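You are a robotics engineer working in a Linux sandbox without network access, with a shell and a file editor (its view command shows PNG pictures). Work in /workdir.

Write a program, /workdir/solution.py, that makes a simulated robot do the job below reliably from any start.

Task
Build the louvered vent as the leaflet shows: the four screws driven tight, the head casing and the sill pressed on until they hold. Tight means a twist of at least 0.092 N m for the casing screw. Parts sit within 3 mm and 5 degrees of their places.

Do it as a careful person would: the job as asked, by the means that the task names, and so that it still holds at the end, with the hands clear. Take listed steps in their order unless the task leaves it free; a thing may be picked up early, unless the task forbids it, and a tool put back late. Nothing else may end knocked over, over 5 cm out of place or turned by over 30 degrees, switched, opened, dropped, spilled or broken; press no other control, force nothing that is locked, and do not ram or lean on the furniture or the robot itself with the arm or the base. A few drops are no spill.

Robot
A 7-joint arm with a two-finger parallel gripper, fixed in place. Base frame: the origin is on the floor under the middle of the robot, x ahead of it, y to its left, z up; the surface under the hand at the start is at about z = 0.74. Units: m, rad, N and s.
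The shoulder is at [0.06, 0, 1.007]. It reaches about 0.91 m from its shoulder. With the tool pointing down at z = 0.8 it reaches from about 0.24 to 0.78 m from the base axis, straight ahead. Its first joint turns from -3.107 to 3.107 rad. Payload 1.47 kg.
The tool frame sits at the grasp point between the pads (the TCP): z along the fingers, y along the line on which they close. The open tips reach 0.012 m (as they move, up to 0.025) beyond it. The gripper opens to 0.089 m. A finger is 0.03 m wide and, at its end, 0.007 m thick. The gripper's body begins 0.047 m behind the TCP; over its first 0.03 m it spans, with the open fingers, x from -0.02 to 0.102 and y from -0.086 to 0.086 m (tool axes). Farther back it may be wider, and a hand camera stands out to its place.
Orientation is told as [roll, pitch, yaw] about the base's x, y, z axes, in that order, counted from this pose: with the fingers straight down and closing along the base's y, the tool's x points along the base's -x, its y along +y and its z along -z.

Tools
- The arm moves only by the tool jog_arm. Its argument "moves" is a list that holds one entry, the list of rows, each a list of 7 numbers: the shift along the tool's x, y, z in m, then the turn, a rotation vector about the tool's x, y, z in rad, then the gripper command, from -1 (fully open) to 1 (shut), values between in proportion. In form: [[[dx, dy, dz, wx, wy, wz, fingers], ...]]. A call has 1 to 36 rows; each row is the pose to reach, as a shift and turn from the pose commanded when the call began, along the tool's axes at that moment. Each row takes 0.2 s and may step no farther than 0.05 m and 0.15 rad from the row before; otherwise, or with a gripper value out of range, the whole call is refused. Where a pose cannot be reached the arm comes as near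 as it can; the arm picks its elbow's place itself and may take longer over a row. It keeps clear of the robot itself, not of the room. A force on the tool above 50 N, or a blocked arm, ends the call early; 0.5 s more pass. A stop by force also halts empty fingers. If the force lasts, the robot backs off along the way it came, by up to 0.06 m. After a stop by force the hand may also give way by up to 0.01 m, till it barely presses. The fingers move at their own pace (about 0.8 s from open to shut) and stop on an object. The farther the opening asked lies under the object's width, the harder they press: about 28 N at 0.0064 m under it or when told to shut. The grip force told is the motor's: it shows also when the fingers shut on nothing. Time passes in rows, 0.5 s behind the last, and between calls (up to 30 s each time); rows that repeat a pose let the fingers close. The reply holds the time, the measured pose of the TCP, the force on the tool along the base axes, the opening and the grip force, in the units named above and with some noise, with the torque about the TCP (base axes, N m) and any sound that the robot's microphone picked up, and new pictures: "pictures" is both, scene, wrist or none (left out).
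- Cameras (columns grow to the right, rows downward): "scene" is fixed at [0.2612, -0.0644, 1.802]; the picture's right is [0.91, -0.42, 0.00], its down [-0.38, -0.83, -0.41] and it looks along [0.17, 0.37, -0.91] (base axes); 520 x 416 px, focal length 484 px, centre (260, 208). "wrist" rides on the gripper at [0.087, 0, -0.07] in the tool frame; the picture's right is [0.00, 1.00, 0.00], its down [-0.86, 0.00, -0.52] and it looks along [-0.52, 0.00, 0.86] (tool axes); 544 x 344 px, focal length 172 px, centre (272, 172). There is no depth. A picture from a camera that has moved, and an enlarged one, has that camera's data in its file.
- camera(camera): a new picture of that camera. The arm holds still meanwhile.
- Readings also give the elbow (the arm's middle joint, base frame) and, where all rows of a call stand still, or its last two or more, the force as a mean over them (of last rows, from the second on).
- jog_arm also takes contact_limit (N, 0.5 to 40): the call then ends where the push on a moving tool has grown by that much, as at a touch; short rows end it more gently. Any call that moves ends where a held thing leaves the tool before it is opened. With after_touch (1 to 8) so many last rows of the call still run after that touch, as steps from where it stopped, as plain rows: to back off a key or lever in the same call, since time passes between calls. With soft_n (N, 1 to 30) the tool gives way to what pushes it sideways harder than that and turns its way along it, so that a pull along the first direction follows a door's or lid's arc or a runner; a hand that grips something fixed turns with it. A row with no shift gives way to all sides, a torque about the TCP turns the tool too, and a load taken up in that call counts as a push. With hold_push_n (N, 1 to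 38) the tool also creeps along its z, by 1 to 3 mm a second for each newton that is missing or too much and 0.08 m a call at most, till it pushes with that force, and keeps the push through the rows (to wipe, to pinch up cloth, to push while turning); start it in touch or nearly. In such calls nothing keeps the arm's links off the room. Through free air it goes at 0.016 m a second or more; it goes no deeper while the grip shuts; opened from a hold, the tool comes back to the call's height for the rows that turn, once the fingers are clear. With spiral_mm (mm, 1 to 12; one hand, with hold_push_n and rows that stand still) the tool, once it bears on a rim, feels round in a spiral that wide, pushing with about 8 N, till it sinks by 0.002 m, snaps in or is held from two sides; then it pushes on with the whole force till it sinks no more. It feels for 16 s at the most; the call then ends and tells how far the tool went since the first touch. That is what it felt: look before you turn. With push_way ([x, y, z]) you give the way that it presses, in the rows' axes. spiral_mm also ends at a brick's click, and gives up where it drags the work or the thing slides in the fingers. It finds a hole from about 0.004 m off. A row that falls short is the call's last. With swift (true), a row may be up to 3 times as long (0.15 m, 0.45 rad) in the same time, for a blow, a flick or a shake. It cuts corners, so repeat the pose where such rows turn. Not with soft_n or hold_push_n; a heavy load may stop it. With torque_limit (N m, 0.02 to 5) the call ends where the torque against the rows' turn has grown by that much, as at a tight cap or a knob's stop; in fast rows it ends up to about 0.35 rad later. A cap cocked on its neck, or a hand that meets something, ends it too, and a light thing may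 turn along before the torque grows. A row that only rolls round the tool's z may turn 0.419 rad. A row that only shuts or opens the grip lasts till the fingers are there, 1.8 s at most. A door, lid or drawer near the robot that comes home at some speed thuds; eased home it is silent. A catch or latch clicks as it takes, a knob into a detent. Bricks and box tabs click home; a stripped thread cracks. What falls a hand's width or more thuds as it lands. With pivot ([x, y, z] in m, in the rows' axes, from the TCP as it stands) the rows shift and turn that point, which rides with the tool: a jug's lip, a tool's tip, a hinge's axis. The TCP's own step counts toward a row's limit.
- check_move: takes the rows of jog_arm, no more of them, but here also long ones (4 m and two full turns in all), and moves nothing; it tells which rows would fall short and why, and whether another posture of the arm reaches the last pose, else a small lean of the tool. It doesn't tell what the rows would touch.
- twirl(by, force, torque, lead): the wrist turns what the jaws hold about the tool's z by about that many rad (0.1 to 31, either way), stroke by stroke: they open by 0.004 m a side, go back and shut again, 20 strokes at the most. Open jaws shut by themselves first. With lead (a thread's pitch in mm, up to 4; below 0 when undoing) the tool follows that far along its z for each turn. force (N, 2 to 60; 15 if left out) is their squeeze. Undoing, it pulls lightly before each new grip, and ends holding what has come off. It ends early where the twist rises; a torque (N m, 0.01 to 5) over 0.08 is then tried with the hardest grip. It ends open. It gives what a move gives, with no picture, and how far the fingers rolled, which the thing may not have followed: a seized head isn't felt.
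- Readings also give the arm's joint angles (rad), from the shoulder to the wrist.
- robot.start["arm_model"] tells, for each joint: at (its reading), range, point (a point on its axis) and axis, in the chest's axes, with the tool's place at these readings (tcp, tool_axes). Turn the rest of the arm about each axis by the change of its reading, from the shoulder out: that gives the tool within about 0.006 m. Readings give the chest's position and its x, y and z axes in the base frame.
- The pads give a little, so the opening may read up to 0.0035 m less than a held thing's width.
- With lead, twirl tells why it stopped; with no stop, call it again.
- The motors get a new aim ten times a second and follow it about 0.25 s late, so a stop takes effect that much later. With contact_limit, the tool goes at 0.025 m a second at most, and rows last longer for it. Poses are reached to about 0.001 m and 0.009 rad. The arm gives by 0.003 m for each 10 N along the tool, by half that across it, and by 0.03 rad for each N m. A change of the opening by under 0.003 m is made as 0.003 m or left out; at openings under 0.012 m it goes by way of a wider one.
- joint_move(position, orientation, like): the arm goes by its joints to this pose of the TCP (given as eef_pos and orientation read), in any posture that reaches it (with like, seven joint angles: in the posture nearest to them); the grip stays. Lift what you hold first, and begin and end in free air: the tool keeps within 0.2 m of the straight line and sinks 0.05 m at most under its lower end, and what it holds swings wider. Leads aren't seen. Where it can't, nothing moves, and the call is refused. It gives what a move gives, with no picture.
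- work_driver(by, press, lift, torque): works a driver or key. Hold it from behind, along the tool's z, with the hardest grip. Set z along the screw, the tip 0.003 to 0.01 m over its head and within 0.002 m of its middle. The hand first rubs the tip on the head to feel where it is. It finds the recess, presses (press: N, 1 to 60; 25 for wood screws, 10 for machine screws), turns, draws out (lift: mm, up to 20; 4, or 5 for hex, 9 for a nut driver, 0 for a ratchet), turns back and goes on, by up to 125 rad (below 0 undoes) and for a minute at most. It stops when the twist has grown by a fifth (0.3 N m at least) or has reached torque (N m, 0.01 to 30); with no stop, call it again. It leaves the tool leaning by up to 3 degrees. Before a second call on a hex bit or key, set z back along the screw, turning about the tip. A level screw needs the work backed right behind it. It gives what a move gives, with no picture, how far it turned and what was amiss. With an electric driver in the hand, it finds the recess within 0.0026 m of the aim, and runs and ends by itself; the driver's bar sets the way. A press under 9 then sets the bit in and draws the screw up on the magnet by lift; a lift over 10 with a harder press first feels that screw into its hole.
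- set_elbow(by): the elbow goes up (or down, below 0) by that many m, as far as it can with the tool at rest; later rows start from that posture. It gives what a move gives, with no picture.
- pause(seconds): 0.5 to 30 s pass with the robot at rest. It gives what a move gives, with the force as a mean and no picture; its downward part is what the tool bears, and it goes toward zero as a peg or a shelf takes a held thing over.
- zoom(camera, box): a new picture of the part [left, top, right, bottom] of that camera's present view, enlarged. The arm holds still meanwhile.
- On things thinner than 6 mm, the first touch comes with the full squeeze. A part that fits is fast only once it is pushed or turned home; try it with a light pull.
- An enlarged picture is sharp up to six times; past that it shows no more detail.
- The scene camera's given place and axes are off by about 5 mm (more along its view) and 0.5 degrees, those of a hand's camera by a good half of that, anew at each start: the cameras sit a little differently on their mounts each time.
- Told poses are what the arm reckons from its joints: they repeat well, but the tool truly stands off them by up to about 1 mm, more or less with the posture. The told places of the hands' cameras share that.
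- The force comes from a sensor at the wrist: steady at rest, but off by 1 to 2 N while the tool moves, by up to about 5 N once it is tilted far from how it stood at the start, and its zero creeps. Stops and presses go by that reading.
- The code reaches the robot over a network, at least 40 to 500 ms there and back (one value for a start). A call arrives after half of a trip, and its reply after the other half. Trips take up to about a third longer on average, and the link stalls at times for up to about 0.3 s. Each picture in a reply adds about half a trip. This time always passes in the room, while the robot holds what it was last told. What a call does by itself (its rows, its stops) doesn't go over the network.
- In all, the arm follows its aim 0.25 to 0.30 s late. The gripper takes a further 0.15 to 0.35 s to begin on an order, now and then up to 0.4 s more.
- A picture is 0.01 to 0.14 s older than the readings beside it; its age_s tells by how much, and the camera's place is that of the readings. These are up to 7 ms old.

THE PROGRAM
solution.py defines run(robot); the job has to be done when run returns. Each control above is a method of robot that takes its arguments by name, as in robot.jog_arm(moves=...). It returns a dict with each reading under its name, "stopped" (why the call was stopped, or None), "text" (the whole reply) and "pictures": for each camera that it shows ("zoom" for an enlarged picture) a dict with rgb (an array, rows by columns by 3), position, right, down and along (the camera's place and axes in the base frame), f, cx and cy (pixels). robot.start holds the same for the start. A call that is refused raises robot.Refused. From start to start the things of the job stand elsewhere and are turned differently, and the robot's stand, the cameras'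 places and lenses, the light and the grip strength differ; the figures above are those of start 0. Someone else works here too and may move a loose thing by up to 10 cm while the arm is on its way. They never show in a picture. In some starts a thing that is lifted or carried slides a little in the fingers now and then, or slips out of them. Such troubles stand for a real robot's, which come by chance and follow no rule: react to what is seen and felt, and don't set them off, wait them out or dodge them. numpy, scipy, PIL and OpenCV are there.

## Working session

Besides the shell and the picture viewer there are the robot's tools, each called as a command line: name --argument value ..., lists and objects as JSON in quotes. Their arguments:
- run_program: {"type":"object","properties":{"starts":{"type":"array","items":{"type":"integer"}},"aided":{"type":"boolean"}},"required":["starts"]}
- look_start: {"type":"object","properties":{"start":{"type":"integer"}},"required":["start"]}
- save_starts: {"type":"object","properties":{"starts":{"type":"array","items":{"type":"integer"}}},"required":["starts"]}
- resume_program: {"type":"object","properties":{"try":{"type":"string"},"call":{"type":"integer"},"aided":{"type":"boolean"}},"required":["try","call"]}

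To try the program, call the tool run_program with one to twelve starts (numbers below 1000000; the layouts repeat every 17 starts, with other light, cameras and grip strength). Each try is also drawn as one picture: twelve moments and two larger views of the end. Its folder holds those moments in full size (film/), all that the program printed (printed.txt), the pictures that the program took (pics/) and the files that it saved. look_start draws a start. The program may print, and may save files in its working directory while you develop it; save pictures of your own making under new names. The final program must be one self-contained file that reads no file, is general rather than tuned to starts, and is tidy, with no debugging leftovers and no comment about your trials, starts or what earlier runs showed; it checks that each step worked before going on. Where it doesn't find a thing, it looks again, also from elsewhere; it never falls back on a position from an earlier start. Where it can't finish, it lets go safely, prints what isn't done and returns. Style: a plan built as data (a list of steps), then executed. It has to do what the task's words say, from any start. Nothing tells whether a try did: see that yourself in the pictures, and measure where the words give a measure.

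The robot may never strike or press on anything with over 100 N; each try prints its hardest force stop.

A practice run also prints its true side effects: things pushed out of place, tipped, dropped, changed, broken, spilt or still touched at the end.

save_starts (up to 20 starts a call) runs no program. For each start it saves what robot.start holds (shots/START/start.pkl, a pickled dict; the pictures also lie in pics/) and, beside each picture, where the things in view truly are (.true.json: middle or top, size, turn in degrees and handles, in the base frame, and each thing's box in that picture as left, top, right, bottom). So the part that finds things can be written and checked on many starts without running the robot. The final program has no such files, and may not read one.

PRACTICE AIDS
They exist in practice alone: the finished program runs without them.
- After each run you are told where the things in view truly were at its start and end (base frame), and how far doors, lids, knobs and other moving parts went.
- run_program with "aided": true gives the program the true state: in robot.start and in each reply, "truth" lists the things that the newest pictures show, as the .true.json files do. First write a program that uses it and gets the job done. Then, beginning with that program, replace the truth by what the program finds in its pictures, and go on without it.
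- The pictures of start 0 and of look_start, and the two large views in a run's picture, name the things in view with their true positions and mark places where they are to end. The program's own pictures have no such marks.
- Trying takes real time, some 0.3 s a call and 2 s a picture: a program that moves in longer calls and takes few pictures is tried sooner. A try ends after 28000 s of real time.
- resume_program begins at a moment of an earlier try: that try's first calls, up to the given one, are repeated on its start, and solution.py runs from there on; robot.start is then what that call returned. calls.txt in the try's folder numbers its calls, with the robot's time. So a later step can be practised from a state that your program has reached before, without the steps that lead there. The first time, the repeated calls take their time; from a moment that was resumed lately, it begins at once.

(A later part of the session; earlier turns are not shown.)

```bash
cd /workdir/dev; sed -n 440,650p p5_job.py
```

```text
            self.arm.set_gap(grip.gap)
            self.travel(goal - 0.04 * goal.z)
        unloaded = self.arm.force
        self.tried.append(goal)
        if not self.grip_slat(pose, grip):
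            self.glide(goal - 0.04 * goal.z)
            raise Trouble("the fingers missed the slat")
        self.draw_out(unloaded)
        self.tried.clear()
        return True

    def drag_slat(self, pose):
        """Slide a slat to where it lies more freely."""
        sides = pose @ (np.array([(x, 0, z) for x in range(-50, 51, 25) for z in (-9, 67)]) * MM)

        def freedom(shift):
            return np.mean([np.clip(min(self.room_for(side[None] + shift, 0, ["table"])) / 0.01, 0.1, 1)
                            for side in sides])

        shifts = [(0.1 * (0.3 - back), pose @ (SLAT.middle + SLAT.half * (Y - back * way)), far * pose.R @ way)
                  for way, far, back in product((X, -X, Z, -Z), (0.03, 0.055, 0.085), (0, 0.3))]
        self.drag(SLAT, pose, pose.y, shifts, freedom)

    def lay_slat_aside(self):
        """Lay the held slat flat on the rack, or across the slats in it, with an edge standing out for a new grip."""
        across = len(self.slots) > 4
        bed = RACK_SLOTS[self.slots] if across else np.delete(RACK_SLOTS, self.slots)
        level, rim = (SLAT_FOOT + SLAT.height, 0.04) if across else (RACK_HEIGHT, 0.055)
        options = []
        for side, quarter, flip, share in product((1, -1), (1, 3), SLAT_FLIPS[:2], (0, 0.3, 0.5, 0.7, 1)):
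            middle = self.rack @ (side * rim * (share == 0), bed.mean(), level)
            flat = Pose(R=turn(Z * (self.rack.yaw + quarter * np.pi / 2))) @ SLAT_LYING @ flip
            pose = Pose(R=turn(share * turn_between((flat @ self.hold.inv()).z, -Z))) @ flat
            options.append((share - np.linalg.norm(middle - self.frame.p), pose + middle - (pose @ SLAT.corners)[:, 2].min() * Z))
        gap = self.grip_gap + 0.012
        pose = self.choose(options, "lay the slat down",
                           lambda pose: self.merit(pose @ self.hold.inv() + 3 * MM * Z, gap, ["litter"], 2 * MM))
        self.lay_down(pose, gap)
        self.astray[SLAT] = self.on_table(pose @ SLAT.middle)

    def insert_slat(self):
        groove, depth = self.target
        self.travel(self.slat_pose(groove, -0.045) @ self.hold.inv())
        for offset in self.groove_offsets:
            hand = Pose(np.r_[offset, 0] * MM) @ self.hold.inv()
            self.glide(self.slat_pose(groove, -SLIDE) @ hand)
            if self.feel(self.slat_pose(groove, depth) @ hand) < min(9 * MM, depth - 0.012):
                if SLAT not in self.astray:
                    self.groove_offsets = round_about(offset, self.groove_offsets)
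                by_edges, self.unpushed = self.grip_gap > 0.03, groove
                self.let_go(self.grip_gap + 6 * MM)
                return self.glide(self.arm.aim - 0.035 * (self.arm.aim.z if by_edges else self.frame.R @ DOWN_GROOVE))
        self.glide(self.slat_pose(groove, -0.045) @ hand)
        self.target = None
        raise Trouble("the slat does not go into its grooves")

    def push_slat(self, groove, offset):
        """Push a slat down its grooves with shut fingers. Tells how far short of home it ended."""
        home = self.slat_pose(groove, GROOVE_LENGTH)
        options = []
        for (rank, lean), roll in product(enumerate(np.array([20, -20, 30, -30, 40, -40]) * DEG), (23, 35)):
            side = np.sign(lean)
            hand = grasp((offset, 0, SLAT.height), (lean < 0) * np.pi, lean, 0, -side * CORNER, -side * roll * DEG)
            options.append((0.05 * rank + (roll - 23) / 40, home @ hand))
        goal = self.choose(options, "push the slat",
                           lambda pose: min(self.merit(pose + out * home.z, MM, ["frame"]) for out in (0, 0.055)))
        self.arm.set_gap(0)
        self.travel(goal + 0.055 * home.z)
        short = self.feel(goal - 5 * MM * home.z, 6) - 5 * MM
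        self.glide(goal + 0.055 * home.z)
        return short

    def fit_slat(self):
        if self.unpushed is None and self.part is not SLAT:
            if SLAT in self.astray:
                self.retrieve_slat()
            else:
                self.take_slat()
        if self.part is SLAT and self.target is None:
            self.lay_slat_aside()
            self.retrieve_slat()
        if self.part is SLAT:
            if self.target is None:
                raise Trouble("the slat cannot be put in as it is held")
            self.insert_slat()
        groove = self.unpushed
        shorts = [self.push_slat(groove, 0)]
        if shorts[0] > 3 * MM:
            shorts = [self.push_slat(groove, offset) for offset in (0.035, -0.035, 0)]
        self.unpushed, home = None, self.slat_pose(groove, GROOVE_LENGTH)
        if np.abs(shorts).max() > 3 * MM:
            self.astray[SLAT] = self.on_table(home @ SLAT.middle)
            raise Trouble("the slat is not home in its grooves")
        self.astray.pop(SLAT, None)
        self.grooves.remove(groove)
        self.room.put(f"frame's louver {groove}", home, SLAT.box)

    # ---- casings

    def fit_casing(self, v):
        places = [self.frame @ Pose.flat(0, v * MM, FRAME_HEIGHT, yaw) for yaw in (0, np.pi)]
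        if self.part is not CASING:
            self.take_bar(CASING, places)
        self.seat(places)
        self.room.put(f"frame's casing {v}", self.frame, (-144, 144, v - 16, v + 16, 50, 63))

    def check_casing(self, v):
        """Measure a casing's two screw holes, which have to lie over the frame's."""
        for screw in np.flatnonzero(SCREW_HOLES[:, 1] * v > 0):
            place = self.frame @ (SCREW_HOLES[screw] + CASING.height * Z)
            self.look_down(place, 0.2, slant=0.15 * (self.tries % 4))
            view = self.eye.look(place)
            pixel = view.hole(place, 5.4 * MM, 4 * MM)
            if pixel is None or np.linalg.norm(view.at_height(pixel, place[2]) - place) > 3 * MM:
                raise Trouble("the casing's hole is not over the frame's")
            self.holes[screw] = view.at_height(pixel, place[2])

    # ---- screws

    @staticmethod
    def screw_grip(pose):
        """The grip on a screw's head that leaves its shank free."""
        return grasp(pose.p, pose.yaw, SCREW_LEAN, SCREW.width, -CORNER)

    def pinch_screw(self, pose, grip, gap, leeway, skew=0.0):
        """Take a screw off the table. The jaws turn one that lies askew between them."""
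        note('   PINCH', gap, skew / DEG, np.degrees(np.arccos(-grip.z[2])))
        pose, grip = self.approach(SCREW, pose, grip, gap)
        self.glide(grip + 10 * MM * Z)
        short = self.feel(grip - 3 * MM * Z, 2, 2 * MM) - 3 * MM
        self.arm.move(self.arm.aim + MM * Z)
        hold = self.arm.tool.inv() @ (Pose(pose.p + short * Z, turn(Z * skew) @ pose.R))
        if short > 3.5 * MM or not self.shut_on(SCREW, hold, SCREW.width, leeway):
            self.tried.append(grip)
            self.rise(0.04)
            raise Trouble("the fingers missed the screw")
        self.hold.p[1] = 0
        self.leads[SCREW].pop(0)
        self.rise(0.01)

    def head_merit(self, pose, gap=0.02):
        return self.untried(self.screw_grip(pose)) and self.merit(self.screw_grip(pose), gap, ["table"])

    def take_screw(self):
        """Take a screw by its head; one that lies awkwardly is first shifted to where there is room."""
        for _ in range(5):
            pose = self.find(SCREW)
            for gap in (0.02, 0.015):
                if self.head_merit(pose, gap) > 0.3:
                    return self.pinch_screw(pose, self.screw_grip(pose), gap, 2.5 * MM)
            options = []
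            for skew, way, lean, slack in product((0, 25, -25), (0, 180), (0, 20, -20, 40, 55), (11, 6)):
                across = abs(np.sin(skew * DEG))
                point, gap = pose @ (0.0115 * across * X), SCREW.width + slack * MM + 0.02 * across
                for edge in [-CORNER * np.sign(lean)] if lean else [0, -0.01, 0.01]:
                    grip = grasp(point, pose.yaw + (skew + way) * DEG, lean * DEG, SCREW.width, edge)
                    cost = 0.7 * across + abs(lean) / 250 + 5 * abs(edge) + 0.02 * (11 - slack)
                    options.append((cost, (grip, gap, skew * DEG)))
            choice = best_of(options, lambda option: self.untried(option[0]) and self.merit(*option[:2], ["table"]))
            if choice is None:
                self.sweep_screw(pose)
            else:
                self.shift_screw(pose, *choice)
        raise Trouble("the screw does not come to lie where it can be taken")

    def room_to_lie(self, pose):
        """The merit of a pose on the table for a screw."""
        if not self.ground.bears(pose @ (2 * SCREW.bulk)):
            return -1.0
        return min(self.ground.clearance(pose @ SCREW.bulk, 0.008),
                   self.room.clearance(pose @ SCREW.bulk, 0.008, ["table", "litter"])) / 0.015

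    def bed_for_screw(self, held, hold, gap):
        """A pose on the ground in view where a screw can be laid down and then be taken by its head, or None."""
        def merit(pose):
            worth = self.room_to_lie(pose)
            if worth > 0:
                worth = min(worth, self.merit(pose @ hold.inv(), gap, ["table"]))
            return min(worth, 2 * self.head_merit(pose) - 1.1) if worth > 0 else worth

        middle, options = self.on_table(self.ground.middle), []
        for dx, dy, yaw in product(*[np.linspace(-0.12, 0.12, 9)] * 2, np.arange(-6, 6) * np.pi / 6):
            pose = Pose.flat(*(middle + (dx, dy, 0)), held.yaw + yaw)
            options.append((3 * np.hypot(dx, dy) + abs(yaw) / 20, pose))
        return best_of(options, merit)

    def shift_screw(self, pose, grip, gap, skew):
        """Take a screw as it lies and lay it down better: close by, or else in front of the frame."""
        held, here = Pose(pose.p, turn(Z * skew) @ pose.R), self.ground
        bed = self.bed_for_screw(held, grip.inv() @ held, gap)
        if bed is None:
            front = self.frame @ (STATIONS[0] + 0.1 * X)
            self.look_down(front, 0.33)
            self.ground = Ground(self.eye.look(front, Ground.SPAN), front, self.room.low_boxes())
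            bed = self.bed_for_screw(held, grip.inv() @ held, gap)
        if bed is None:
            self.ground = here
            return self.sweep_screw(pose)
        there, self.ground = self.ground, here
        self.pinch_screw(pose, grip, gap, 6 * MM, skew)
        self.ground = there
        self.lay_down(bed, min(gap, self.grip_gap + 0.008))
        self.leads[SCREW].insert(0, bed.p)

    def sweeps(self, pose):
        """Ways to push a screw with an edge of the shut fingers: (cost, (the tool's first pose, its shift))."""
        tips, hand = upright(rectangle(-15, 15, -7, 7), finger_reach(0) / MM), hand_spheres(0)
        middle, body = self.on_table(pose @ SCREW.middle), pose @ SCREW.corners[::3]
        for swing, side, (tilt, roll), aside in product(range(24), range(4), SWEEP_TILTS, (0, 0.5, -0.5, 1, -1)):
            way = heading(self.frame.yaw + swing * 15 * DEG)
            left = np.cross(Z, way)
```

```bash
cd /workdir/dev; cat p4_room.py
```

```text
# ---------------------------------------------------------------- the hand in the room

TABLE = 0.74
LITTER = 31
SLIDE = 22 * MM
RISES = (0, 0.075, 0.1, 0.125, 0.15, 0.18, 0.21, 0.25, 0.3, 0.36, 0.44)
FLAT = (20 * MM, 20 * MM, 0, 0, 0, 0.3)
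ANYHOW = (3 * MM, 3 * MM, 3 * MM, 0.1, 0.1, 0.1)
STANDING = (5 * MM, 5 * MM, MM, 0.02, 0.02, 0.2)


class Ground:
    """What lies on the table round a point, from a picture taken above it.

    known: the corners of convex things that are left out of it.
    """

    SPAN = 0.16

    def __init__(self, view, middle, known=()):
        self.middle, self.eye = middle + 3 * MM * Z, view.camera.p
        table = view.flatten(view.likeness("table"), self.middle, self.SPAN, MM)[0]
        free = np.uint8(cv2.medianBlur(table, 3) > 0.2)
        self.table = cv2.morphologyEx(free, cv2.MORPH_OPEN, np.ones((5, 5), np.uint8))
        for corners in known:
            hull = cv2.convexHull(np.int32(self._cells(self._shadows(corners)[0]) + 0.5))
            cv2.fillConvexPoly(free, hull, 1)
            cv2.polylines(free, [hull], True, 1, thickness=4)
        self.open = cv2.distanceTransform(cv2.medianBlur(free, 9), cv2.DIST_L2, 5) * MM
        if self.table.any():
            cv2.fillConvexPoly(self.table, cv2.convexHull(cv2.findNonZero(self.table)), 1)
            free |= 1 - cv2.erode(self.table, np.ones((5, 5), np.uint8))
        self.distance = cv2.distanceTransform(free, cv2.DIST_L2, 5) * MM

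    def _shadows(self, points):
        """Where on the table some points show in the picture, and how much enlarged."""
        scale = (self.eye[2] - self.middle[2]) / np.maximum(self.eye[2] - points[:, 2], MM)
        return self.eye + (points - self.eye) * scale[:, None], scale

    def _cells(self, points):
        return (points - self.middle)[:, :2] / MM + int(self.SPAN / MM)

    def bears(self, points):
        return View.sample(self.table, self._cells(points)[None]).all()

    def shows_empty(self, points, radii):
        """Which spheres the camera has seen through, down to the table or to a known thing."""
        shadows, scale = self._shadows(points)
        return View.sample(self.open, self._cells(shadows)[None])[0] > (radii + 3 * MM) * scale

    def clearance(self, points, radii):
        beside = View.sample(self.distance, self._cells(points)[None])[0]
        above = np.maximum(0, points[:, 2] - self.middle[2] + (3 - LITTER) * MM)
        return (np.hypot(beside, above) - radii).min()


class Room:
    """The table and the things on it, as boxes: x, y and z limits (mm) in the axes of a pose."""

    def __init__(self):
        self.things = {}
        self.put("robot", Pose(), (-100, 110, -100, 100, 0, 1080))
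        for name, top in (("table", 0), ("litter", LITTER), ("unseen", 270)):
            self.put(name, Pose(TABLE * Z), (-2000, 2000, -2000, 2000, -500, top))

    def put(self, name, pose, *boxes):
        low, high = np.reshape(boxes, (-1, 1, 3, 2)).transpose(3, 0, 1, 2) * MM
        self.things[name] = (pose, (low + high) / 2, (high - low) / 2)

    def drop(self, name):
        self.things.pop(name, None)

    @contextmanager
    def having(self, name, pose, *boxes):
        """Count a thing in for a while."""
        self.put(name, pose, *boxes)
        try:
            yield
        finally:
            self.drop(name)

    def low_boxes(self):
        """The corners of each box that stands less than a hand high on the table."""
        signs = np.array([(x, y, z) for x in (-1, 1) for y in (-1, 1) for z in (-1, 1)])
        boxes = [pose @ (middle + signs * half) for pose, middles, halves in self.things.values()
                 for middle, half in zip(middles, halves)]
        return [corners for corners in boxes if np.abs(corners[:, 2] - TABLE).max() < 0.1]

    def depths(self, view, names):
        """For each pixel of a view, the depth of the nearest of the things whose names begin in some ways."""
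        depth = np.full(view.depth.shape, 9.0, np.float32)
        rays = view.ray(np.dstack(np.indices(depth.shape)[::-1]))
        for name, (pose, middles, halves) in self.things.items():
            if name.startswith(names) and not name.startswith(("litter", "robot", "leaflet")):
                slopes = np.float32(1 / (rays @ pose.R + 1e-9)).transpose(2, 0, 1).copy()
                for middle, half in zip(np.float32(middles - pose.local(view.camera.p)), np.float32(halves)):
                    reach, spread = middle[0, :, None, None] * slopes, half[0, :, None, None] * np.abs(slopes)
                    near, far = (reach - spread).max(0), (reach + spread).min(0)
                    depth = np.where((0 < near) & (near < far), np.minimum(depth, near), depth)
        return depth

    def distances(self, points, skip=(), only=""):
        """How far some points are from the things. skip and only hold beginnings of their names."""
        least = np.full(len(points), np.inf)
        for name, (pose, middles, halves) in self.things.items():
            if name.startswith(only) and not name.startswith(tuple(skip)):
                out = np.abs(pose.local(points) - middles) - halves
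                apart = np.linalg.norm(np.maximum(out, 0), axis=-1) + np.minimum(out.max(-1), 0)
                least = np.minimum(least, apart.min(0))
        return least

    def clearance(self, points, radii=0, skip=(), only=""):
        return (self.distances(np.atleast_2d(points), skip, only) - radii).min()


def best_of(options, merit):
    """From (cost, option) pairs, the option with the most merit for its cost; None if none has any."""
    best, most = None, -np.inf
    for cost, option in sorted(options, key=lambda pair: pair[0]):
        if 1 - cost <= most:
            break
        worth = merit(option)
        if worth > 0 and worth - cost > most:
            best, most = option, worth - cost
    return best


def round_about(middle, offsets):
    """Offsets (mm) at which to try a fit, the nearest to a middle first."""
    return sorted(offsets, key=lambda offset: np.linalg.norm(np.subtract(offset, middle)))


def ring(radius, count):
    """No offset, and then some level ones round it."""
    return [np.zeros(3), *(radius * heading(2 * np.pi * k / count) for k in range(count))]


class Worker:
    """Moves, looks, takes and lets go.

    hold is the pose of the held part in the tool's axes, and source the pose in which it was taken.
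    """

    def __init__(self, robot):
        self.arm = Arm(robot)
        self.eye = Eye(self.arm)
        self.room = Room()
        self.table = TABLE
        self.leads = defaultdict(list)
        self.part = self.hold = self.source = self.grip_gap = self.ground = None
        self.astray, self.tried = {}, []

    def on_table(self, point):
        return np.r_[point[:2], self.table]

    def _spheres(self, pose, q, gap):
        """The hand, the held part, and the outer forearm wherever the arm may choose to put its elbow."""
        _, shoulder, _, elbow, _, wrist, _ = self.arm.model.forward(q)[1]
        elbows = [wrist + turn(unit(wrist - shoulder) * swing) @ (elbow - wrist) for swing in (-0.6, 0, 0.6)]
        hand, forearm = hand_spheres(gap), np.vstack([np.linspace(wrist, end, 7)[:5] for end in elbows])
        forearm = forearm[np.linalg.norm((forearm - shoulder)[:, :2], axis=1) > 0.2]
        load = self.hold @ self.part.bulk if self.part else np.empty((0, 3))
        return (np.r_[pose @ hand[:, :3], forearm, pose @ load],
                np.r_[hand[:, 3], np.full(len(forearm), 0.06), np.zeros(len(load))])

    def room_for(self, points, radii, skip=()):
        """The room that some spheres leave to the known things, and to the small ones on the table."""
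        if self.ground is None or "litter" in skip:
            return self.room.clearance(points, radii, skip), np.inf
        unseen = ~self.ground.shows_empty(points, radii)
        things = min(self.room.clearance(points, radii, ["litter", "leaflet", *skip]),
                     self.room.clearance(points, np.where(unseen, radii, -1), only="leaflet"))
        return things, self.ground.clearance(points, radii)

    def clearance(self, pose, q=None):
        q = self.arm.model.posture(pose) if q is None else q
        return -1.0 if q is None else min(self.room_for(*self._spheres(pose, q, self.arm.gap)))

    def merit(self, pose, gap=None, skip=(), margin=0.01):
        """1 for a pose that is easy to reach and well clear of things, 0 or less for one that won't do."""
        q = self.arm.model.posture(pose) if pose.z[2] < -0.3 else None
        ease = self.arm.model.ease(q)
        if ease <= 0:
            return -1.0
        things, litter = self.room_for(*self._spheres(pose, q, gap or self.arm.gap), skip)
        return min(1.0, ease / 0.35, things / margin, litter / (3 * MM))

    def nearness(self, goal, start=None):
        """1 if the joints need not turn on the way to a pose, and the less the more they do."""
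        q = self.arm.q if start is None else self.arm.model.posture(start)
        return np.exp(-np.abs(self.arm.model.posture(goal) - q).sum() / 20)

    def choose(self, options, what, merit=None):
        choice = best_of(options, merit or self.merit)
        if choice is None:
            raise Trouble(f"no way to {what}")
        return choice

    def untried(self, grip):
        """Whether a grip is unlike those that have failed in this step."""
        return not any(np.all(np.less(grip.gap_to(tried), (0.012, 0.3))) for tried in self.tried)

    def glide(self, *poses, **options):
        try:
            self.arm.glide(poses, **options)
        finally:
            self.check_hold()

    def travel(self, goal):
        """Go to a pose through free air. An empty hand stops on the way if the arm's posture has drifted."""
        way = self._way_to(goal)
        if self.part:
            return self.glide(*way, goal)
        self.glide(*way)
        for _ in range(5):
            postures = self.arm.unwinding()
            if not len(postures):
                break
            if min(self.clearance(self.arm.model.forward(q)[0], q) for q in postures) > 0.025:
                self.arm.unwind()
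                break
            higher = self.arm.raised(self.arm.aim, self.arm.aim.p[2] + 0.06)
            if min(self.merit(higher), self.merit(higher.toward(self.arm.aim, 0.5))) <= 0:
                break
            self.glide(higher)
        if max(self.arm.aim.gap_to(goal)) > 2 * MM:
            self.glide(*self._way_to(goal), goal)

    def _way_to(self, goal):
        """A safe way to a place above a pose: a direct one, else by way of a place high up before the robot."""
        start, model = self.arm.aim, self.arm.model
        if self.clearance(goal) < 0:
            raise Trouble("there is no room for the hand")
        for margin in (SLIDE if self.part else 15 * MM, 8 * MM):
            way = self._direct_way(start, goal, margin)
            if way:
                return way
            hub = self.on_table(model.shoulder) + 0.42 * heading(model.outward((start.p + goal.p) / 2)) + 0.36 * Z
            for stop in (Pose(hub, start.R), Pose(hub, goal.R), Pose(hub, start.toward(goal, 0.5).R)):
                if self.merit(stop) > 0.3:
                    legs = self._direct_way(start, stop, margin), self._direct_way(stop, goal, margin)
                    if all(legs):
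                        return [*legs[0], stop, *legs[1]]
        raise Trouble("no free way for the arm")

    def _direct_way(self, start, goal, margin):
        """The lowest way from above one pose to above another that keeps a margin, or None."""
        ends = self.clearance(start), self.clearance(goal)
        need = np.clip(min(ends) - 2 * MM, 3 * MM, margin)
        for level, rise in product((True, False) if self.part else (False,), RISES):
            for way in self.arm.routes(start, goal, self.table + rise, level):
                legs = (start.toward(way[0], 0.5), goal.toward(way[-1], 0.5))
                if (all(self.clearance(pose) >= need for pose in way)
                        and all(self.clearance(leg) > min(need, end - MM) for leg, end in zip(legs, ends))):
                    return way
        return None

    def look_down(self, target, distance, yaw=None, slant=0.0):
        """Bring the camera over a target, as near as can be to the way asked."""
        yaw = self.arm.model.outward(target) if yaw is None else yaw
        options = [(abs(swing) / 3 + abs(tip) + 2 * more, self.eye.aimed(target, yaw + swing, slant + tip, distance + more))
                   for swing in (0, 0.4, -0.4, 0.8, -0.8, 1.4, -1.4) for tip in (0, 0.15, -0.15, 0.3, 0.5)
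                   for more in (0, 0.06, 0.12)]
        self.travel(self.choose(options, "look there"))

    def feel(self, goal, limit=4, step=0.045):
        """Move till the hand meets something. Tells how far short of the goal it ended."""
        way = unit(goal.p - self.arm.aim.p)
        self.arm.move(goal, step=step, contact_limit=limit)
        self.check_hold()
        return (goal.p - self.arm.tool.p) @ way

    def shut_on(self, part, hold, width, leeway):
        """Shut the fingers, and tell whether they hold something of about a width."""
        before = self.arm.gap
        if abs(self.arm.set_gap(0) - width) < leeway:
            self.part, self.hold, self.source, self.grip_gap = part, hold, self.arm.tool @ hold, self.arm.gap
            return True
        note("   closed to", self.arm.gap * 1000)
        self.arm.set_gap(before)
        return False

    def check_hold(self):
        if self.part and self.arm.gap < min(0.4 * self.grip_gap, self.grip_gap - 2 * MM):
            lost, self.part = self.part, None
            self.astray[lost] = self.on_table(self.arm.tool @ self.hold @ lost.middle)
            raise Trouble(f"the {lost.name} slipped out of the fingers")

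    def decoys(self, points, alike):
        """Which points lie in known things that look like a part, or where the leaflet may show a picture of it."""
        printed = (self.room.things["leaflet"][0].local(points)[:, 1] > 0) & (points[:, 2] > self.table + 0.02)
        return printed | (self.room.distances(points, only=alike) < MM)

    def survey(self, part, spot, alike, guesses):
        """Look at a spot from four sides for a part that lies anyhow. Gives its pose, or None."""
        outward, views = self.arm.model.outward(spot), []
        self.ground = None
        self.arm.set_gap(0.085)
        for swing, slant in ((0, 35), (80, 35), (-80, 35), (0, 0)):
            self.look_down(spot + 0.03 * Z, 0.3, outward + swing * DEG, slant * DEG)
            views.append(self.eye.look(spot + 0.03 * Z, 0.085 + part.half[0]))
        lookout = Lookout(views, part, self.room, alike)
        pose, score = lookout.find(spot, 0.15, lambda points: self.decoys(points, alike), guesses)
        pose, share = fit_outline(views, part, pose, ANYHOW, 4 * MM)
        note("   SURVEY", part.name, score, share, self.frame.local(pose @ part.middle) * 1000, self.frame.R.T @ pose.R)
        LOG.append(dict(kind="fallen", n=Proxy.n, part=part.name, pose=PP(pose), spot=spot, state=flat_state(self)))
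        if score < 0.25:
            return None
        known = self.room.low_boxes() + [pose @ corners for _, corners in part.pieces]
        self.ground = Ground(views[-1], spot, known)
        return pose

    def find_astray(self, part, alike, guesses=()):
        """The pose of a part that was dropped. If it is not where it fell, the places round about are searched."""
        for offset in ring(0.18, 6):
            spot = self.astray[part] + offset
            for _ in range(3):
                pose = self.survey(part, spot, alike, guesses)
                if pose is None:
                    break
                spot, before = self.on_table(pose @ part.middle), spot
                if np.linalg.norm(spot - before) < 0.075:
                    self.astray[part] = spot
                    return pose
        raise Trouble(f"the {part.name} was not found again")

    def room_to_take(self, grip, gap):
        """The merit of a grip that the hand reaches along its fingers."""
        worth = 1.0
        for back in (0, 0.015, 0.04):
            if worth > 0:
                worth = min(worth, self.merit(grip - back * grip.z, gap, margin=1.5 * MM))
        return worth

    def draw_out(self, unloaded):
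        """Lift the held part clear of what it lies among: first along its own plane, then up. A snag is not forced."""
        start, hand = self.arm.aim, hand_spheres(self.arm.gap)
        pose = start @ self.hold
        points = np.r_[pose @ self.part.grid(7 * MM), start @ hand[:, :3]]
        radii = np.r_[np.zeros(len(points) - len(hand)), hand[:, 3]]
        ways = [pose.R @ unit(way) for way in product((-1, 0, 1), [0], (-1, 0, 1)) if any(way)]

        def rubbing(shift):
            steps = np.r_[np.linspace(0, shift, 2 + int(np.linalg.norm(shift) / 0.006)), shift + np.outer(np.arange(1, 13) * 5 * MM, Z)]
            apart = self.room.distances((points + steps[:, None]).reshape(-1, 3), ["litter", "leaflet"])
            return np.maximum(0, radii - apart.reshape(len(steps), -1)).sum() + np.linalg.norm(shift) / 2

        shifts = [3 * MM * Z] + [far * way for way in ways if way[2] > -0.2 for far in (0.02, 0.045, 0.075, 0.11)]
        for shift in sorted(shifts, key=rubbing)[:4]:
            note("   draw out", self.frame.R.T @ shift * 1000, rubbing(shift), self.arm.force - unloaded)
            for goal in (start + shift, start + shift + 0.075 * Z):
                strain = max(0, (self.arm.force - unloaded) @ unit(goal.p - self.arm.aim.p))
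                if self.feel(goal, 3 + strain) > 3 * MM:
                    break
            else:
                return
            self.feel(start + 0.1 * MM * Z)
        self.let_go(self.grip_gap + 9 * MM)
        self.glide(start - 0.04 * start.z)
        raise Trouble("the part is caught where it lies")

    def gauge(self, place):
        """Touch the held part down at a pose where it will rest, to learn how far it has slid in the fingers."""
        goal = place @ self.hold.inv()
        self.glide(goal + SLIDE * Z)
        slid = self.feel(goal - 4 * MM * Z, 3, 3 * MM) - 4 * MM
        self.hold = (goal + slid * Z).inv() @ place
        self.rise(4 * MM)

    def lay_down(self, pose, gap):
        """Lower the held part toward a pose till it touches, let go, and draw the fingers back."""
        goal = pose @ self.hold.inv()
        self.travel(goal + min(SLIDE, self.part.height) * Z)
        self.feel(goal - 3 * MM * Z, 2.5, 2 * MM)
        self.let_go(gap)
        self.glide(self.arm.aim + 0.01 * Z - 0.035 * self.arm.aim.z)

    def drag(self, part, pose, normal, shifts, freedom):
        """Slide a part with the fingertips on its upper face, to where it has more freedom.

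        shifts: (cost, point of the touch, shift) to choose from.
        """
        body, down = pose @ part.grid(6 * MM), -unit(normal + Z)
        least = np.minimum(self.room_for(body, 0), 0) - 2 * MM

        def merit(option):
            touch, shift = option
            if any(np.any(self.room_for(body + share * shift, 0) < least) for share in np.linspace(0.2, 1, 5)):
                return -1.0
            worth = min(self.merit(touch + share * shift, MM, margin=2 * MM) for share in (0, 0.5, 1))
            return worth > 0 and worth * freedom(shift)

        options = []
        for (cost, point, shift), turned in product(shifts, np.arange(4) * np.pi / 2):
            touch = Pose(point - (finger_reach(0) + 3 * MM) * down, axes_from(down, heading(pose.yaw + turned)))
            options.append((cost + np.linalg.norm(shift) + 0.05 * abs(np.sin(turned)), (touch, shift)))
        touch, shift = self.choose(options, f"take or shift the {part.name}", merit)
        note("   DRAG", self.frame.R.T @ shift * 1000, merit((touch, shift)))
        self.arm.set_gap(0)
        with self.room.having("stray", pose, part.box):
            self.travel(touch - 0.03 * touch.z)
        self.feel(touch + 8 * MM * touch.z, 2, 3 * MM)
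        self.arm.move(self.arm.aim + shift, step=4 * MM, hold_push_n=4, push_way=(touch.R.T @ -normal).tolist())
        self.arm.ease_off(0.04)
        self.astray[part] = self.on_table(pose @ part.middle + shift)

    def let_go(self, gap):
        self.part = None
        self.arm.set_gap(gap)

    def rise(self, height):
        self.glide(self.arm.aim + height * Z)
```

```bash
cd /workdir/dev; cat p1_core.py p2_parts.py
```

```text
from collections import defaultdict, namedtuple
from contextlib import contextmanager, suppress
from itertools import product

import cv2
import numpy as np
from scipy import ndimage
from scipy.optimize import least_squares
from scipy.spatial.transform import Rotation

X, Y, Z = np.eye(3)
MM = 0.001
DEG = np.pi / 180
TOOL_DOWN = np.diag([-1.0, 1.0, -1.0])


class Trouble(Exception):
    """A step could not be done."""


# ---------------------------------------------------------------- geometry

def unit(v):
    v = np.asarray(v, float)
    return v / np.linalg.norm(v)


def turn(vector):
    return cv2.Rodrigues(np.asarray(vector, float))[0]


def turn_of(R):
    return Rotation.from_matrix(R).as_rotvec()


def turn_between(a, b):
    """The rotation vector of the least turn that takes one unit vector to another."""
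    axis = np.cross(a, b)
    sine = np.linalg.norm(axis)
    return axis * np.arctan2(sine, a @ b) / max(sine, 1e-12)


def heading(yaw):
    return np.array([np.cos(yaw), np.sin(yaw), 0.0])


def axes_from(z, x):
    """Axes whose z is given and whose x lies as near to x as it can."""
    z = unit(z)
    x = unit(x - z * (x @ z))
    return np.column_stack([x, np.cross(z, x), z])


class Pose:
    """A place and three axes (the columns of R)."""

    def __init__(self, p=(0, 0, 0), R=np.eye(3)):
        self.p, self.R = np.array(p, float), np.array(R, float)

    @staticmethod
    def flat(x, y, z, yaw):
        return Pose((x, y, z), turn(Z * yaw))

    def __matmul__(self, other):
        if isinstance(other, Pose):
            return Pose(self.p + self.R @ other.p, self.R @ other.R)
        return self.p + np.asarray(other, float) @ self.R.T

    def __add__(self, shift):
        return Pose(self.p + shift, self.R)

    def __sub__(self, shift):
        return Pose(self.p - shift, self.R)

    def inv(self):
        return Pose(-self.R.T @ self.p, self.R.T)

    def local(self, points):
        return (np.asarray(points, float) - self.p) @ self.R

    def toward(self, other, share):
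        spin = turn_of(self.R.T @ other.R)
        return Pose(self.p + share * (other.p - self.p), self.R @ turn(share * spin))

    def gap_to(self, other):
        """The distance and the angle between two poses."""
        return np.linalg.norm(other.p - self.p), np.linalg.norm(turn_of(self.R.T @ other.R))

    x = property(lambda self: self.R[:, 0])
    y = property(lambda self: self.R[:, 1])
    z = property(lambda self: self.R[:, 2])
    yaw = property(lambda self: np.arctan2(self.R[1, 0], self.R[0, 0]))


# ---------------------------------------------------------------- the arm

class Kinematics:
    """The arm's joints, as robot.start tells them."""

    def __init__(self, start):
        model = start["arm_model"]
        chest = Pose(start["chest position"], np.array(start["chest axes"]).T)
        self.at = np.array(model["at"])
        self.low, self.high = np.array(model["range"]).T
        self.points = chest @ np.array(model["point"])
        self.axes = np.array([chest.R @ unit(a) for a in model["axis"]])
        tool_axes = Rotation.from_matrix(np.array(model["tool_axes"]).T).as_matrix()
        self.tool = chest @ Pose(model["tcp"], tool_axes)
        self.shoulder = self.points[1]

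    def outward(self, point):
        """The yaw of the way from the shoulder to a point."""
        return np.arctan2(point[1] - self.shoulder[1], point[0] - self.shoulder[0])

    def forward(self, q):
        """The tool's pose, and a point and the axis of each joint."""
        R, t = np.eye(3), np.zeros(3)
        points, axes = np.empty((7, 3)), np.empty((7, 3))
        for i in range(7):
            points[i], axes[i] = R @ self.points[i] + t, R @ self.axes[i]
            step = turn(self.axes[i] * (q[i] - self.at[i]))
            t = t + R @ (self.points[i] - step @ self.points[i])
            R = R @ step
        return Pose(t, R) @ self.tool, points, axes

    def solve(self, pose, q, rounds=40):
        """Joint angles near q for a pose, the elbow up; None if there are none."""
        q = np.array(q, float)
        free = [0, 1, 3, 4, 5, 6]
        q[2] = 0.0
        for _ in range(rounds):
            tool, points, axes = self.forward(q)
            miss = np.r_[pose.p - tool.p, 0.3 * cv2.Rodrigues(pose.R @ tool.R.T)[0].ravel()]
            if np.linalg.norm(miss) < 1e-4:
                q[6] = (q[6] + np.pi) % (2 * np.pi) - np.pi
                return q
            J = np.r_[np.cross(axes, tool.p - points).T, 0.3 * axes.T][:, free]
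            step = np.linalg.solve(J.T @ J + 2e-5 * np.eye(6), J.T @ miss)
            q[free] += step * min(1.0, 0.5 / np.abs(step).max())
            q[3] = max(q[3], 0.42)
        return None

    def posture(self, pose):
        """The joint angles of the arm's usual posture at a pose, or None."""
        wrist = pose.p - 0.25 * pose.z
        if np.linalg.norm(wrist - self.shoulder) > 0.73:
            return None
        q = np.array([self.outward(wrist), 0.5, 0.0, 1.5, 0.0, 1.1, 0.0])
        tool = self.forward(q)[0]
        q[6] = np.arctan2(pose.x @ tool.y, pose.x @ tool.x)
        return self.solve(pose, q)

    def ease(self, q):
        """How far a posture is from the arm's limits, in rad; below 0 it is out of reach."""
        if q is None:
            return -1.0
        return min((q - self.low).min(), (self.high - q).min(), q[3] - 0.55, (self.high[3] - q[3]) / 2,
                   q[5] - 0.15, 1.9 - abs(q[4]))


class Arm:
    """Moves the tool by poses in the base frame."""

    OPEN = 0.089

    def __init__(self, robot):
        self.robot = robot
        self.model = Kinematics(robot.start)
        self.fingers, self.sounds = -1.0, []
        self._read(robot.start)
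        self.aim, self.readings = self.tool, 1

    def _read(self, reply):
        self.reply = reply
        R = Rotation.from_euler("xyz", reply["orientation"]).as_matrix() @ TOOL_DOWN
        self.tool = Pose(reply["eef_pos"], R)
        self.q = np.array(reply["joint angles"])
        self.force = np.array(reply["force"])
        self.moment = np.array(reply["moment"])
        self.gap = reply["finger_gap"]
        self.sounds += [line for line in reply.get("text", "").splitlines() if line.startswith("heard")]

    def _jog(self, poses, **options):
        """One call. Rows count from the commanded pose, which is tracked in self.aim."""
        rows = []
        for pose in poses:
            step = self.aim.inv() @ pose
            rows.append([*map(float, step.p), *map(float, turn_of(step.R)), self.fingers])
        before = self.aim
        self._read(self.robot.jog_arm(moves=[rows], **options))
        distance, angle = self.tool.gap_to(poses[-1])
        yielding = "hold_push_n" in options or "soft_n" in options
        if self.reply["stopped"] and not yielding and "contact_limit" in options:
            way = poses[-1].p - before.p
            share = (self.tool.p - before.p) @ way / max(way @ way, 1e-12)
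            self.aim = before.toward(poses[-1], np.clip(share, 0, 1))
            self.readings = min(self.readings, 4)
        elif self.reply["stopped"] or yielding or distance > 0.008 or angle > 0.06:
            self.aim, self.readings = self.tool, 1
        else:
            self.aim = poses[-1]
        return self.reply["stopped"]

    def follow(self, poses, step=0.045, spin=0.14, hold=0, **options):
        """Go through the poses on straight lines. Tells why the arm was stopped, or None."""
        rows, last = [], self.aim
        for pose in poses:
            distance, angle = last.gap_to(pose)
            count = max(1, int(np.ceil(max(distance / step, angle / spin) - 1e-6)))
            rows += [last.toward(pose, (k + 1) / count) for k in range(count)]
            last = pose
        rows += [last] * hold
        while rows:
            count, spun = 1, 0.0
            while count < min(36, len(rows)) and spun < 2.5:
                spun += rows[count - 1].gap_to(rows[count])[1]
                count += 1
            stopped = self._jog(rows[:count], **options)
            if stopped or self.aim.gap_to(rows[count - 1])[0] > 1e-4:
                return stopped or "fell short"
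            rows = rows[count:]
        return None

    def move(self, pose, **options):
        return self.follow([pose], **options)

    def glide(self, poses, **options):
        """A move through free air, whose end also refines the tracked command."""
        stopped = self.follow(poses, **options)
        if stopped:
            raise Trouble(f"the arm was stopped on its way: {stopped}")
        self.readings = min(self.readings + 1, 8)
        self.aim = self.aim.toward(self.tool, 1 / self.readings)

    def unwinding(self):
        """The postures by which the arm regains its usual one; none if it has not drifted from it."""
        usual = self.model.posture(self.aim)
        if usual is None or np.abs(self.q - usual).max() < 0.6:
            return []
        return np.linspace(self.q, usual, 12)

    def unwind(self):
        orientation = Rotation.from_matrix(self.aim.R @ TOOL_DOWN).as_euler("xyz")
        with suppress(self.robot.Refused):
            self._read(self.robot.joint_move(position=self.aim.p.tolist(), orientation=orientation.tolist(),
                                             like=self.model.posture(self.aim).tolist()))
            self.aim, self.readings = self.tool, 1

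    def set_gap(self, gap):
        self.fingers = float(np.clip(1 - 2 * gap / self.OPEN, -1, 1))
        self._jog([self.aim])
        return self.gap

    def rest(self, seconds=0.5):
        self._read(self.robot.pause(seconds=seconds))
        return self.force

    def heard(self, sound):
        """Whether a sound was heard since self.sounds was last cleared."""
        return any(sound in line for line in self.sounds)

    def bear_down(self, force, rows, **options):
        self.move(self.aim, hold=rows, hold_push_n=force, push_way=(self.aim.R.T @ -Z).tolist(), **options)

    def ease_off(self, height, **options):
        """Rise from a push, in which the command lay deeper than the tool."""
        self.move(self.aim + height * Z, **options)
        self.aim, self.readings = self.tool, 1

    def raised(self, pose, height):
        """A pose lifted to a height, and drawn in toward the shoulder as far as the reach demands."""
        inward = unit((self.model.shoulder - pose.p) * (1, 1, 0))
        for draw in np.arange(0, 0.2, 0.02):
            raised = pose + max(0, height - pose.p[2]) * Z + draw * inward
            if raised.gap_to(pose)[0] < 1e-6 or self.model.ease(self.model.posture(raised)) > 0.05:
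                return raised
        return pose + max(0, height - pose.p[2]) * Z

    def routes(self, start, goal, height, level):
        """The ways from above one pose to above another: by the joints, or straight with the load kept level."""
        first, last = self.raised(start, height), self.raised(goal, height)
        q0, q1 = self.model.posture(first), self.model.posture(last)
        if q0 is None or q1 is None:
            return
        if start is self.aim:
            q0[6] += 2 * np.pi * np.round((self.q[6] - q0[6]) / (2 * np.pi))
        distance = first.gap_to(last)[0]
        if not level:
            count = max(1, int(np.abs(q1 - q0).max() / 0.1), int(distance / 0.04))
            yield [first, *(self.model.forward(q0 + (q1 - q0) * k / count)[0] for k in range(1, count)), last]
            return
        change = last.R @ first.R.T
        tilt = turn_between(change[2], Z)
        nearest = Pose(R=change @ turn(-tilt)).yaw
        for twist in (nearest, nearest - np.copysign(2 * np.pi, nearest)):
            count = max(1, int(np.hypot(twist, np.linalg.norm(tilt)) / 0.11), int(distance / 0.025))
            way = [Pose(first.p + share * (last.p - first.p), turn(share * twist * Z) @ turn(share * tilt) @ first.R)
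                   for share in np.linspace(0, 1, count + 1)]
            postures = [q0] + [self.model.posture(pose) for pose in way[1:]]
            if all(self.model.ease(q) > 0 for q in postures[1:-1]) and np.abs(np.diff(postures, axis=0)).max() < 0.5:
                yield way


def finger_reach(gap):
    """How far the fingertips reach beyond the TCP."""
    return (25 - 13 * (gap / Arm.OPEN) ** 2.5) * MM


def hand_blocks(gap):
    """The corners of the two fingers and of the palm, in the tool's axes."""
    finger = np.array([(x * MM, gap / 2 + y * MM, finger_reach(gap) - back * MM)
                       for x in (-16, 16) for y, back in ((0, 0), (8, 0), (0, 60), (22, 60))])
    palm = np.array([(x, y, z) for x in (-28, 30) for y in (-75, 75) for z in (-45, -90)]) * MM
    return finger, finger * (1, -1, 1), palm


def hand_spheres(gap):
    """The hand as spheres in the tool's axes: rows of x, y, z and radius."""
    inner, tip, knuckle = gap / MM / 2, finger_reach(gap) / MM, 48 + 26 * gap / Arm.OPEN
    half = [(x, inner + 3.5, tip - back, 3.5) for x in (-12.5, -6, 0, 6, 12.5) for back in (3.5, 12, 22)]
    half += [(x, inner + 9, tip - back, 4) for x in (-4, 4) for back in (10, 17, 25, 34)]
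    half += [(x, y, z, radius) for x in (-7, 7) for y, z, radius in (
        (inner + 8, tip - 48, 9), ((inner + 8 + knuckle) / 2, -36, 11), (knuckle, -45, 12), (knuckle, -62, 12))]
    half += [(x, y, z, 14) for x in (-14, 16) for y in (12, 38) for z in (-59, -80)]
    half += [(-42, 8, -94, 14), (-42, 8, -121, 14), (0, 13, -110, 40), (0, 13, -145, 40), (0, 0, -190, 50),
             (0, 0, -247, 65), (55, 0, -100, 18), (91, 0, -84, 23), (91, 0, -102, 23)]
    return np.r_[half, np.array(half) * (1, -1, 1, 1)] * MM


def grasp(point, yaw, lean, width, edge=0.0, roll=0.0):
    """The tool's pose that has the fingertips at a point: their middle, or a place along their edge.

    The camera points toward the yaw; a lean above 0 raises it, about the line on which the jaws close.
    """
    R = turn(heading(yaw) * roll) @ axes_from(-Z, heading(yaw)) @ turn(Y * lean)
    return Pose(np.asarray(point) + 3 * MM * Z - R @ (edge, 0, finger_reach(width) - 3 * MM), R)


# ---------------------------------------------------------------- the parts

# Each material's tone as it differs from the table's: log(red / green), log(blue / green) and
# log(green); then how far the hue and the brightness may stray.
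MATERIALS = {
    "table": ((0.0, 0.0, -0.2), 0.055, 1.0),
    "pine": ((0.24, -0.13, 0.45), 0.07, 0.35),
    "cream": ((0.17, -0.02, 0.45), 0.06, 0.4),
    "dark": ((0.39, -0.13, -0.55), 0.11, 0.9),
    "slat": ((0.52, -0.2, -0.1), 0.11, 0.7),
    "steel": ((0.14, 0.1, -0.2), 0.07, 2.0),
    "orange": ((0.85, -0.55, -0.2), 0.33, 1.0),
    "blue": ((-0.35, 0.65, -0.5), 0.3, 1.0),
}


def rectangle(x0, x1, y0, y1):
    return np.array([(x0, y0), (x1, y0), (x1, y1), (x0, y1)]) * MM


def circle(radius, x=0, y=0):
    angles = np.linspace(0, 2 * np.pi, 16, endpoint=False)
    return (np.c_[np.cos(angles), np.sin(angles)] * radius + (x, y)) * MM


def upright(outline, *heights):
    """The corners of an outline in x and y, set at some heights (mm)."""
    return np.array([(x, y, z * MM) for x, y in outline for z in heights])


def lengthwise(section, *places):
    """The corners of a section in y and z, set at some places along x (mm)."""
    return np.array([(x * MM, y, z) for y, z in section for x in places])


def rounded_box(half, radius, bottom, top):
    """The corners of a square bar with rounded edges (mm)."""
    angles = np.linspace(0, np.pi / 2, 4)
    rings = []
    for angle in angles:
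        quarter = (np.c_[np.cos(angles), np.sin(angles)] * np.cos(angle) * radius + half - radius) * MM
        inset = radius * (1 - np.sin(angle))
        rings += [upright(quarter * signs, bottom + inset, top - inset)
                  for signs in ((1, 1), (-1, 1), (-1, -1), (1, -1))]
    return np.vstack(rings)


class Part:
    """A part in its own axes: x along it, z up, the origin under its middle.

    pieces: (material, corners) of convex pieces, whose outlines are fitted to pictures.
    holes: (material, rim) of holes in it.
    faces: (material, height, outlines, margin) of top faces, by which it is searched for.
    """

    def __init__(self, name, size, pieces, faces=(), holes=()):
        self.name, self.pieces, self.faces, self.holes = name, pieces, faces, holes
        self.length, self.width, self.height = np.array(size) * MM
        self.corners = np.vstack([corners for _, corners in pieces])
        low, high = self.corners.min(0), self.corners.max(0)
        low[2] = min(low[2], 0)
        self.end_for_end = Pose.flat(low[0] + high[0], 0, 0, np.pi)
        self.middle, self.half = (low + high) / 2, (high - low) / 2
        self.box = np.c_[low, high].ravel() / MM
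        self.bulk = self.grid(0.025)

    def grid(self, spacing):
        """Points that fill the part's box."""
        ticks = [np.linspace(-half, half, 2 + int(2 * half / spacing)) for half in self.half]
        return self.middle + np.stack(np.meshgrid(*ticks), -1).reshape(-1, 3)


FRAME_HEIGHT = 50 * MM
SCREW_HOLES = np.array([(u, v, 50) for v in (74, -74) for u in (-105, 105)]) * MM
HOLE_SHADE = 0.7 * MM
PEGS = [(u, side * v) for u, v in ((-156, 30), (-50, 74), (50, 74), (156, 45)) for side in (1, -1)]
FRAME_BOXES = [*((u - 3, u + 3, v - 3, v + 3, 50, 58) for u, v in PEGS),
               *((-165, 165, v - 9, v + 9, 0, 50) for v in (-73, 73)),
               *((u - 9, u + 9, -82, 82, 0, 50) for u in (-156, 156)),
               *((-157, 157, v - 8, v + 8, 0, 11) for v in (-89.5, 89.5)),
               *((u - 8, u + 8, -74, 74, 0, 11) for u in (-173, 173))]
GROOVE_MOUTHS = (23.65 + 28 * (np.arange(9) - 4)) * MM
GROOVE_LENGTH = 62.8 * MM
RACK_SLOTS = 28 * (np.arange(9) - 4) * MM
RACK_BOXES = [(-80, 80, -135, 135, 0, 4), (-80, -67.5, -135, 135, 0, 25), (67.5, 80, -135, 135, 0, 25),
              *((-80, 80, max(y - 10, -135), min(y + 10, 135), 0, 25) for y in range(-126, 127, 28))]
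RACK_HEIGHT = 25 * MM
SLAT_FOOT = 5 * MM
PEG_HEIGHT = 8 * MM
END_PEGS = 156 * MM
KEYSTONE = np.array([(-11, -20.5), (11, -20.5), (16.5, 20.5), (-16.5, 20.5)]) * MM
SCREW_HEAD = Pose((0, 0, 4.5 * MM), turn(Y * 5.5 * DEG))
SCREW_TIP = SCREW_HEAD @ Pose((26.2 * MM, 0, 0))
SCREW_STANDS = 15 * MM
DRIVER_FOOT = 7 * MM
STAND_HEIGHT = 70 * MM
CROSS = [rectangle(-6, 6, -1.2, 1.2), rectangle(-1.2, 1.2, -6, 6)]
HAND_DRIVER_FACES = [("not blue", 197, CROSS, 4)]
BIT_SIDE = np.array([(0, 0.5), (7.1, 3), (15, 3)]) * MM

FRAME = Part("frame", (330, 164, 50), [("pine", upright(rectangle(-165, 165, -82, 82), 50))], [
    ("pine", 50, [rectangle(-165, 165, -82, -64), rectangle(-165, 165, 64, 82),
                  rectangle(-165, -147, -82, 82), rectangle(147, 165, -82, 82)], 14)])
SLAT = Part("slat", (131, 7, 58), [
    ("slat", np.r_[lengthwise(rectangle(-3.5, 3.5, 7, 51), -65.5, 65.5),
                   lengthwise(rectangle(-3.5, 3.5, 3, 55), -63.5, 63.5),
                   lengthwise(rectangle(-1.2, 1.2, 0, 58), -62.2, 62.2)])])
SLOTTED = np.r_[SLAT.corners[SLAT.corners[:, 2] > 0.02] + SLAT_FOOT * Z, upright(rectangle(-65.5, 65.5, -3.5, 3.5), 25)]
RACK = Part("rack", (131, 231, 63), [("slat", SLOTTED + y * Y) for y in RACK_SLOTS],
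            [("slat", 45, [rectangle(-68, 68, y - 6, y + 6) for y in RACK_SLOTS / MM], 16)])
CASING = Part("side casing", (287, 32, 13),
              [("cream", upright(rectangle(-143.5, 143.5, -16, 16), 0, 13))],
              [("cream", 11, [rectangle(-143.5, 143.5, -16, 16)], 8)],
              [("cream", upright(circle(2.7, x), 13)) for x in (-105, 105)])
SILL = Part("sill", (196, 23, 27),
            [("dark", np.r_[upright(rectangle(-98, 98, -11.5, 11.5), 0, 22.5),
                            upright(rectangle(-98, 98, -7, 7), 27)])],
            [("dark", 18, [rectangle(-98, 98, -12, 12)], 12)])
HEAD = Part("head casing", (196, 41, 30),
            [("cream", np.r_[upright(rectangle(-80, 80, -19.75, 19.75), 0),
                             upright(rectangle(-98, 98, -19.75, 19.75), 16)]),
             ("cream", upright(rectangle(-98, 98, 14.75, 19.75), 16, 26)),
             ("dark", upright(KEYSTONE, 16, 30))],
            [("cream", 16, [rectangle(-98, -17, -20, 20), rectangle(17, 98, -20, 20)], 8),
             ("dark", 27, [KEYSTONE], 6)])
SCREW = Part("screw", (28.5, 9, 9),
             [("not table", SCREW_HEAD @ np.r_[lengthwise(circle(2.5), -2.9), lengthwise(circle(3.8), -1.3, 2.3)]),
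              ("not table", SCREW_HEAD @ np.r_[lengthwise(circle(1.8), 2, 24.5), lengthwise(circle(1), 26.2)])],
             [(material, 3.5, [rectangle(-2.3, 2.3, -4.2, 4.2), rectangle(0, 26, -2, 2)], 4)
              for material in ("thin steel", "not table")])
STANDING_HEAD = Part("screw head", (9, 9, 15), [("not cream", upright(circle(4.4), 10.5, 13.5))])
DRIVER = Part("driver", (42, 42, 220), [("orange", rounded_box(21, 6.5, 112.7, 220))],
              [("not orange", 227, CROSS, 6), ("orange", 227, [rectangle(-18, 18, -18, 18)], 14)])
DRIVER_BOX = (-22, 22, -22, 22, 60, 221)
```

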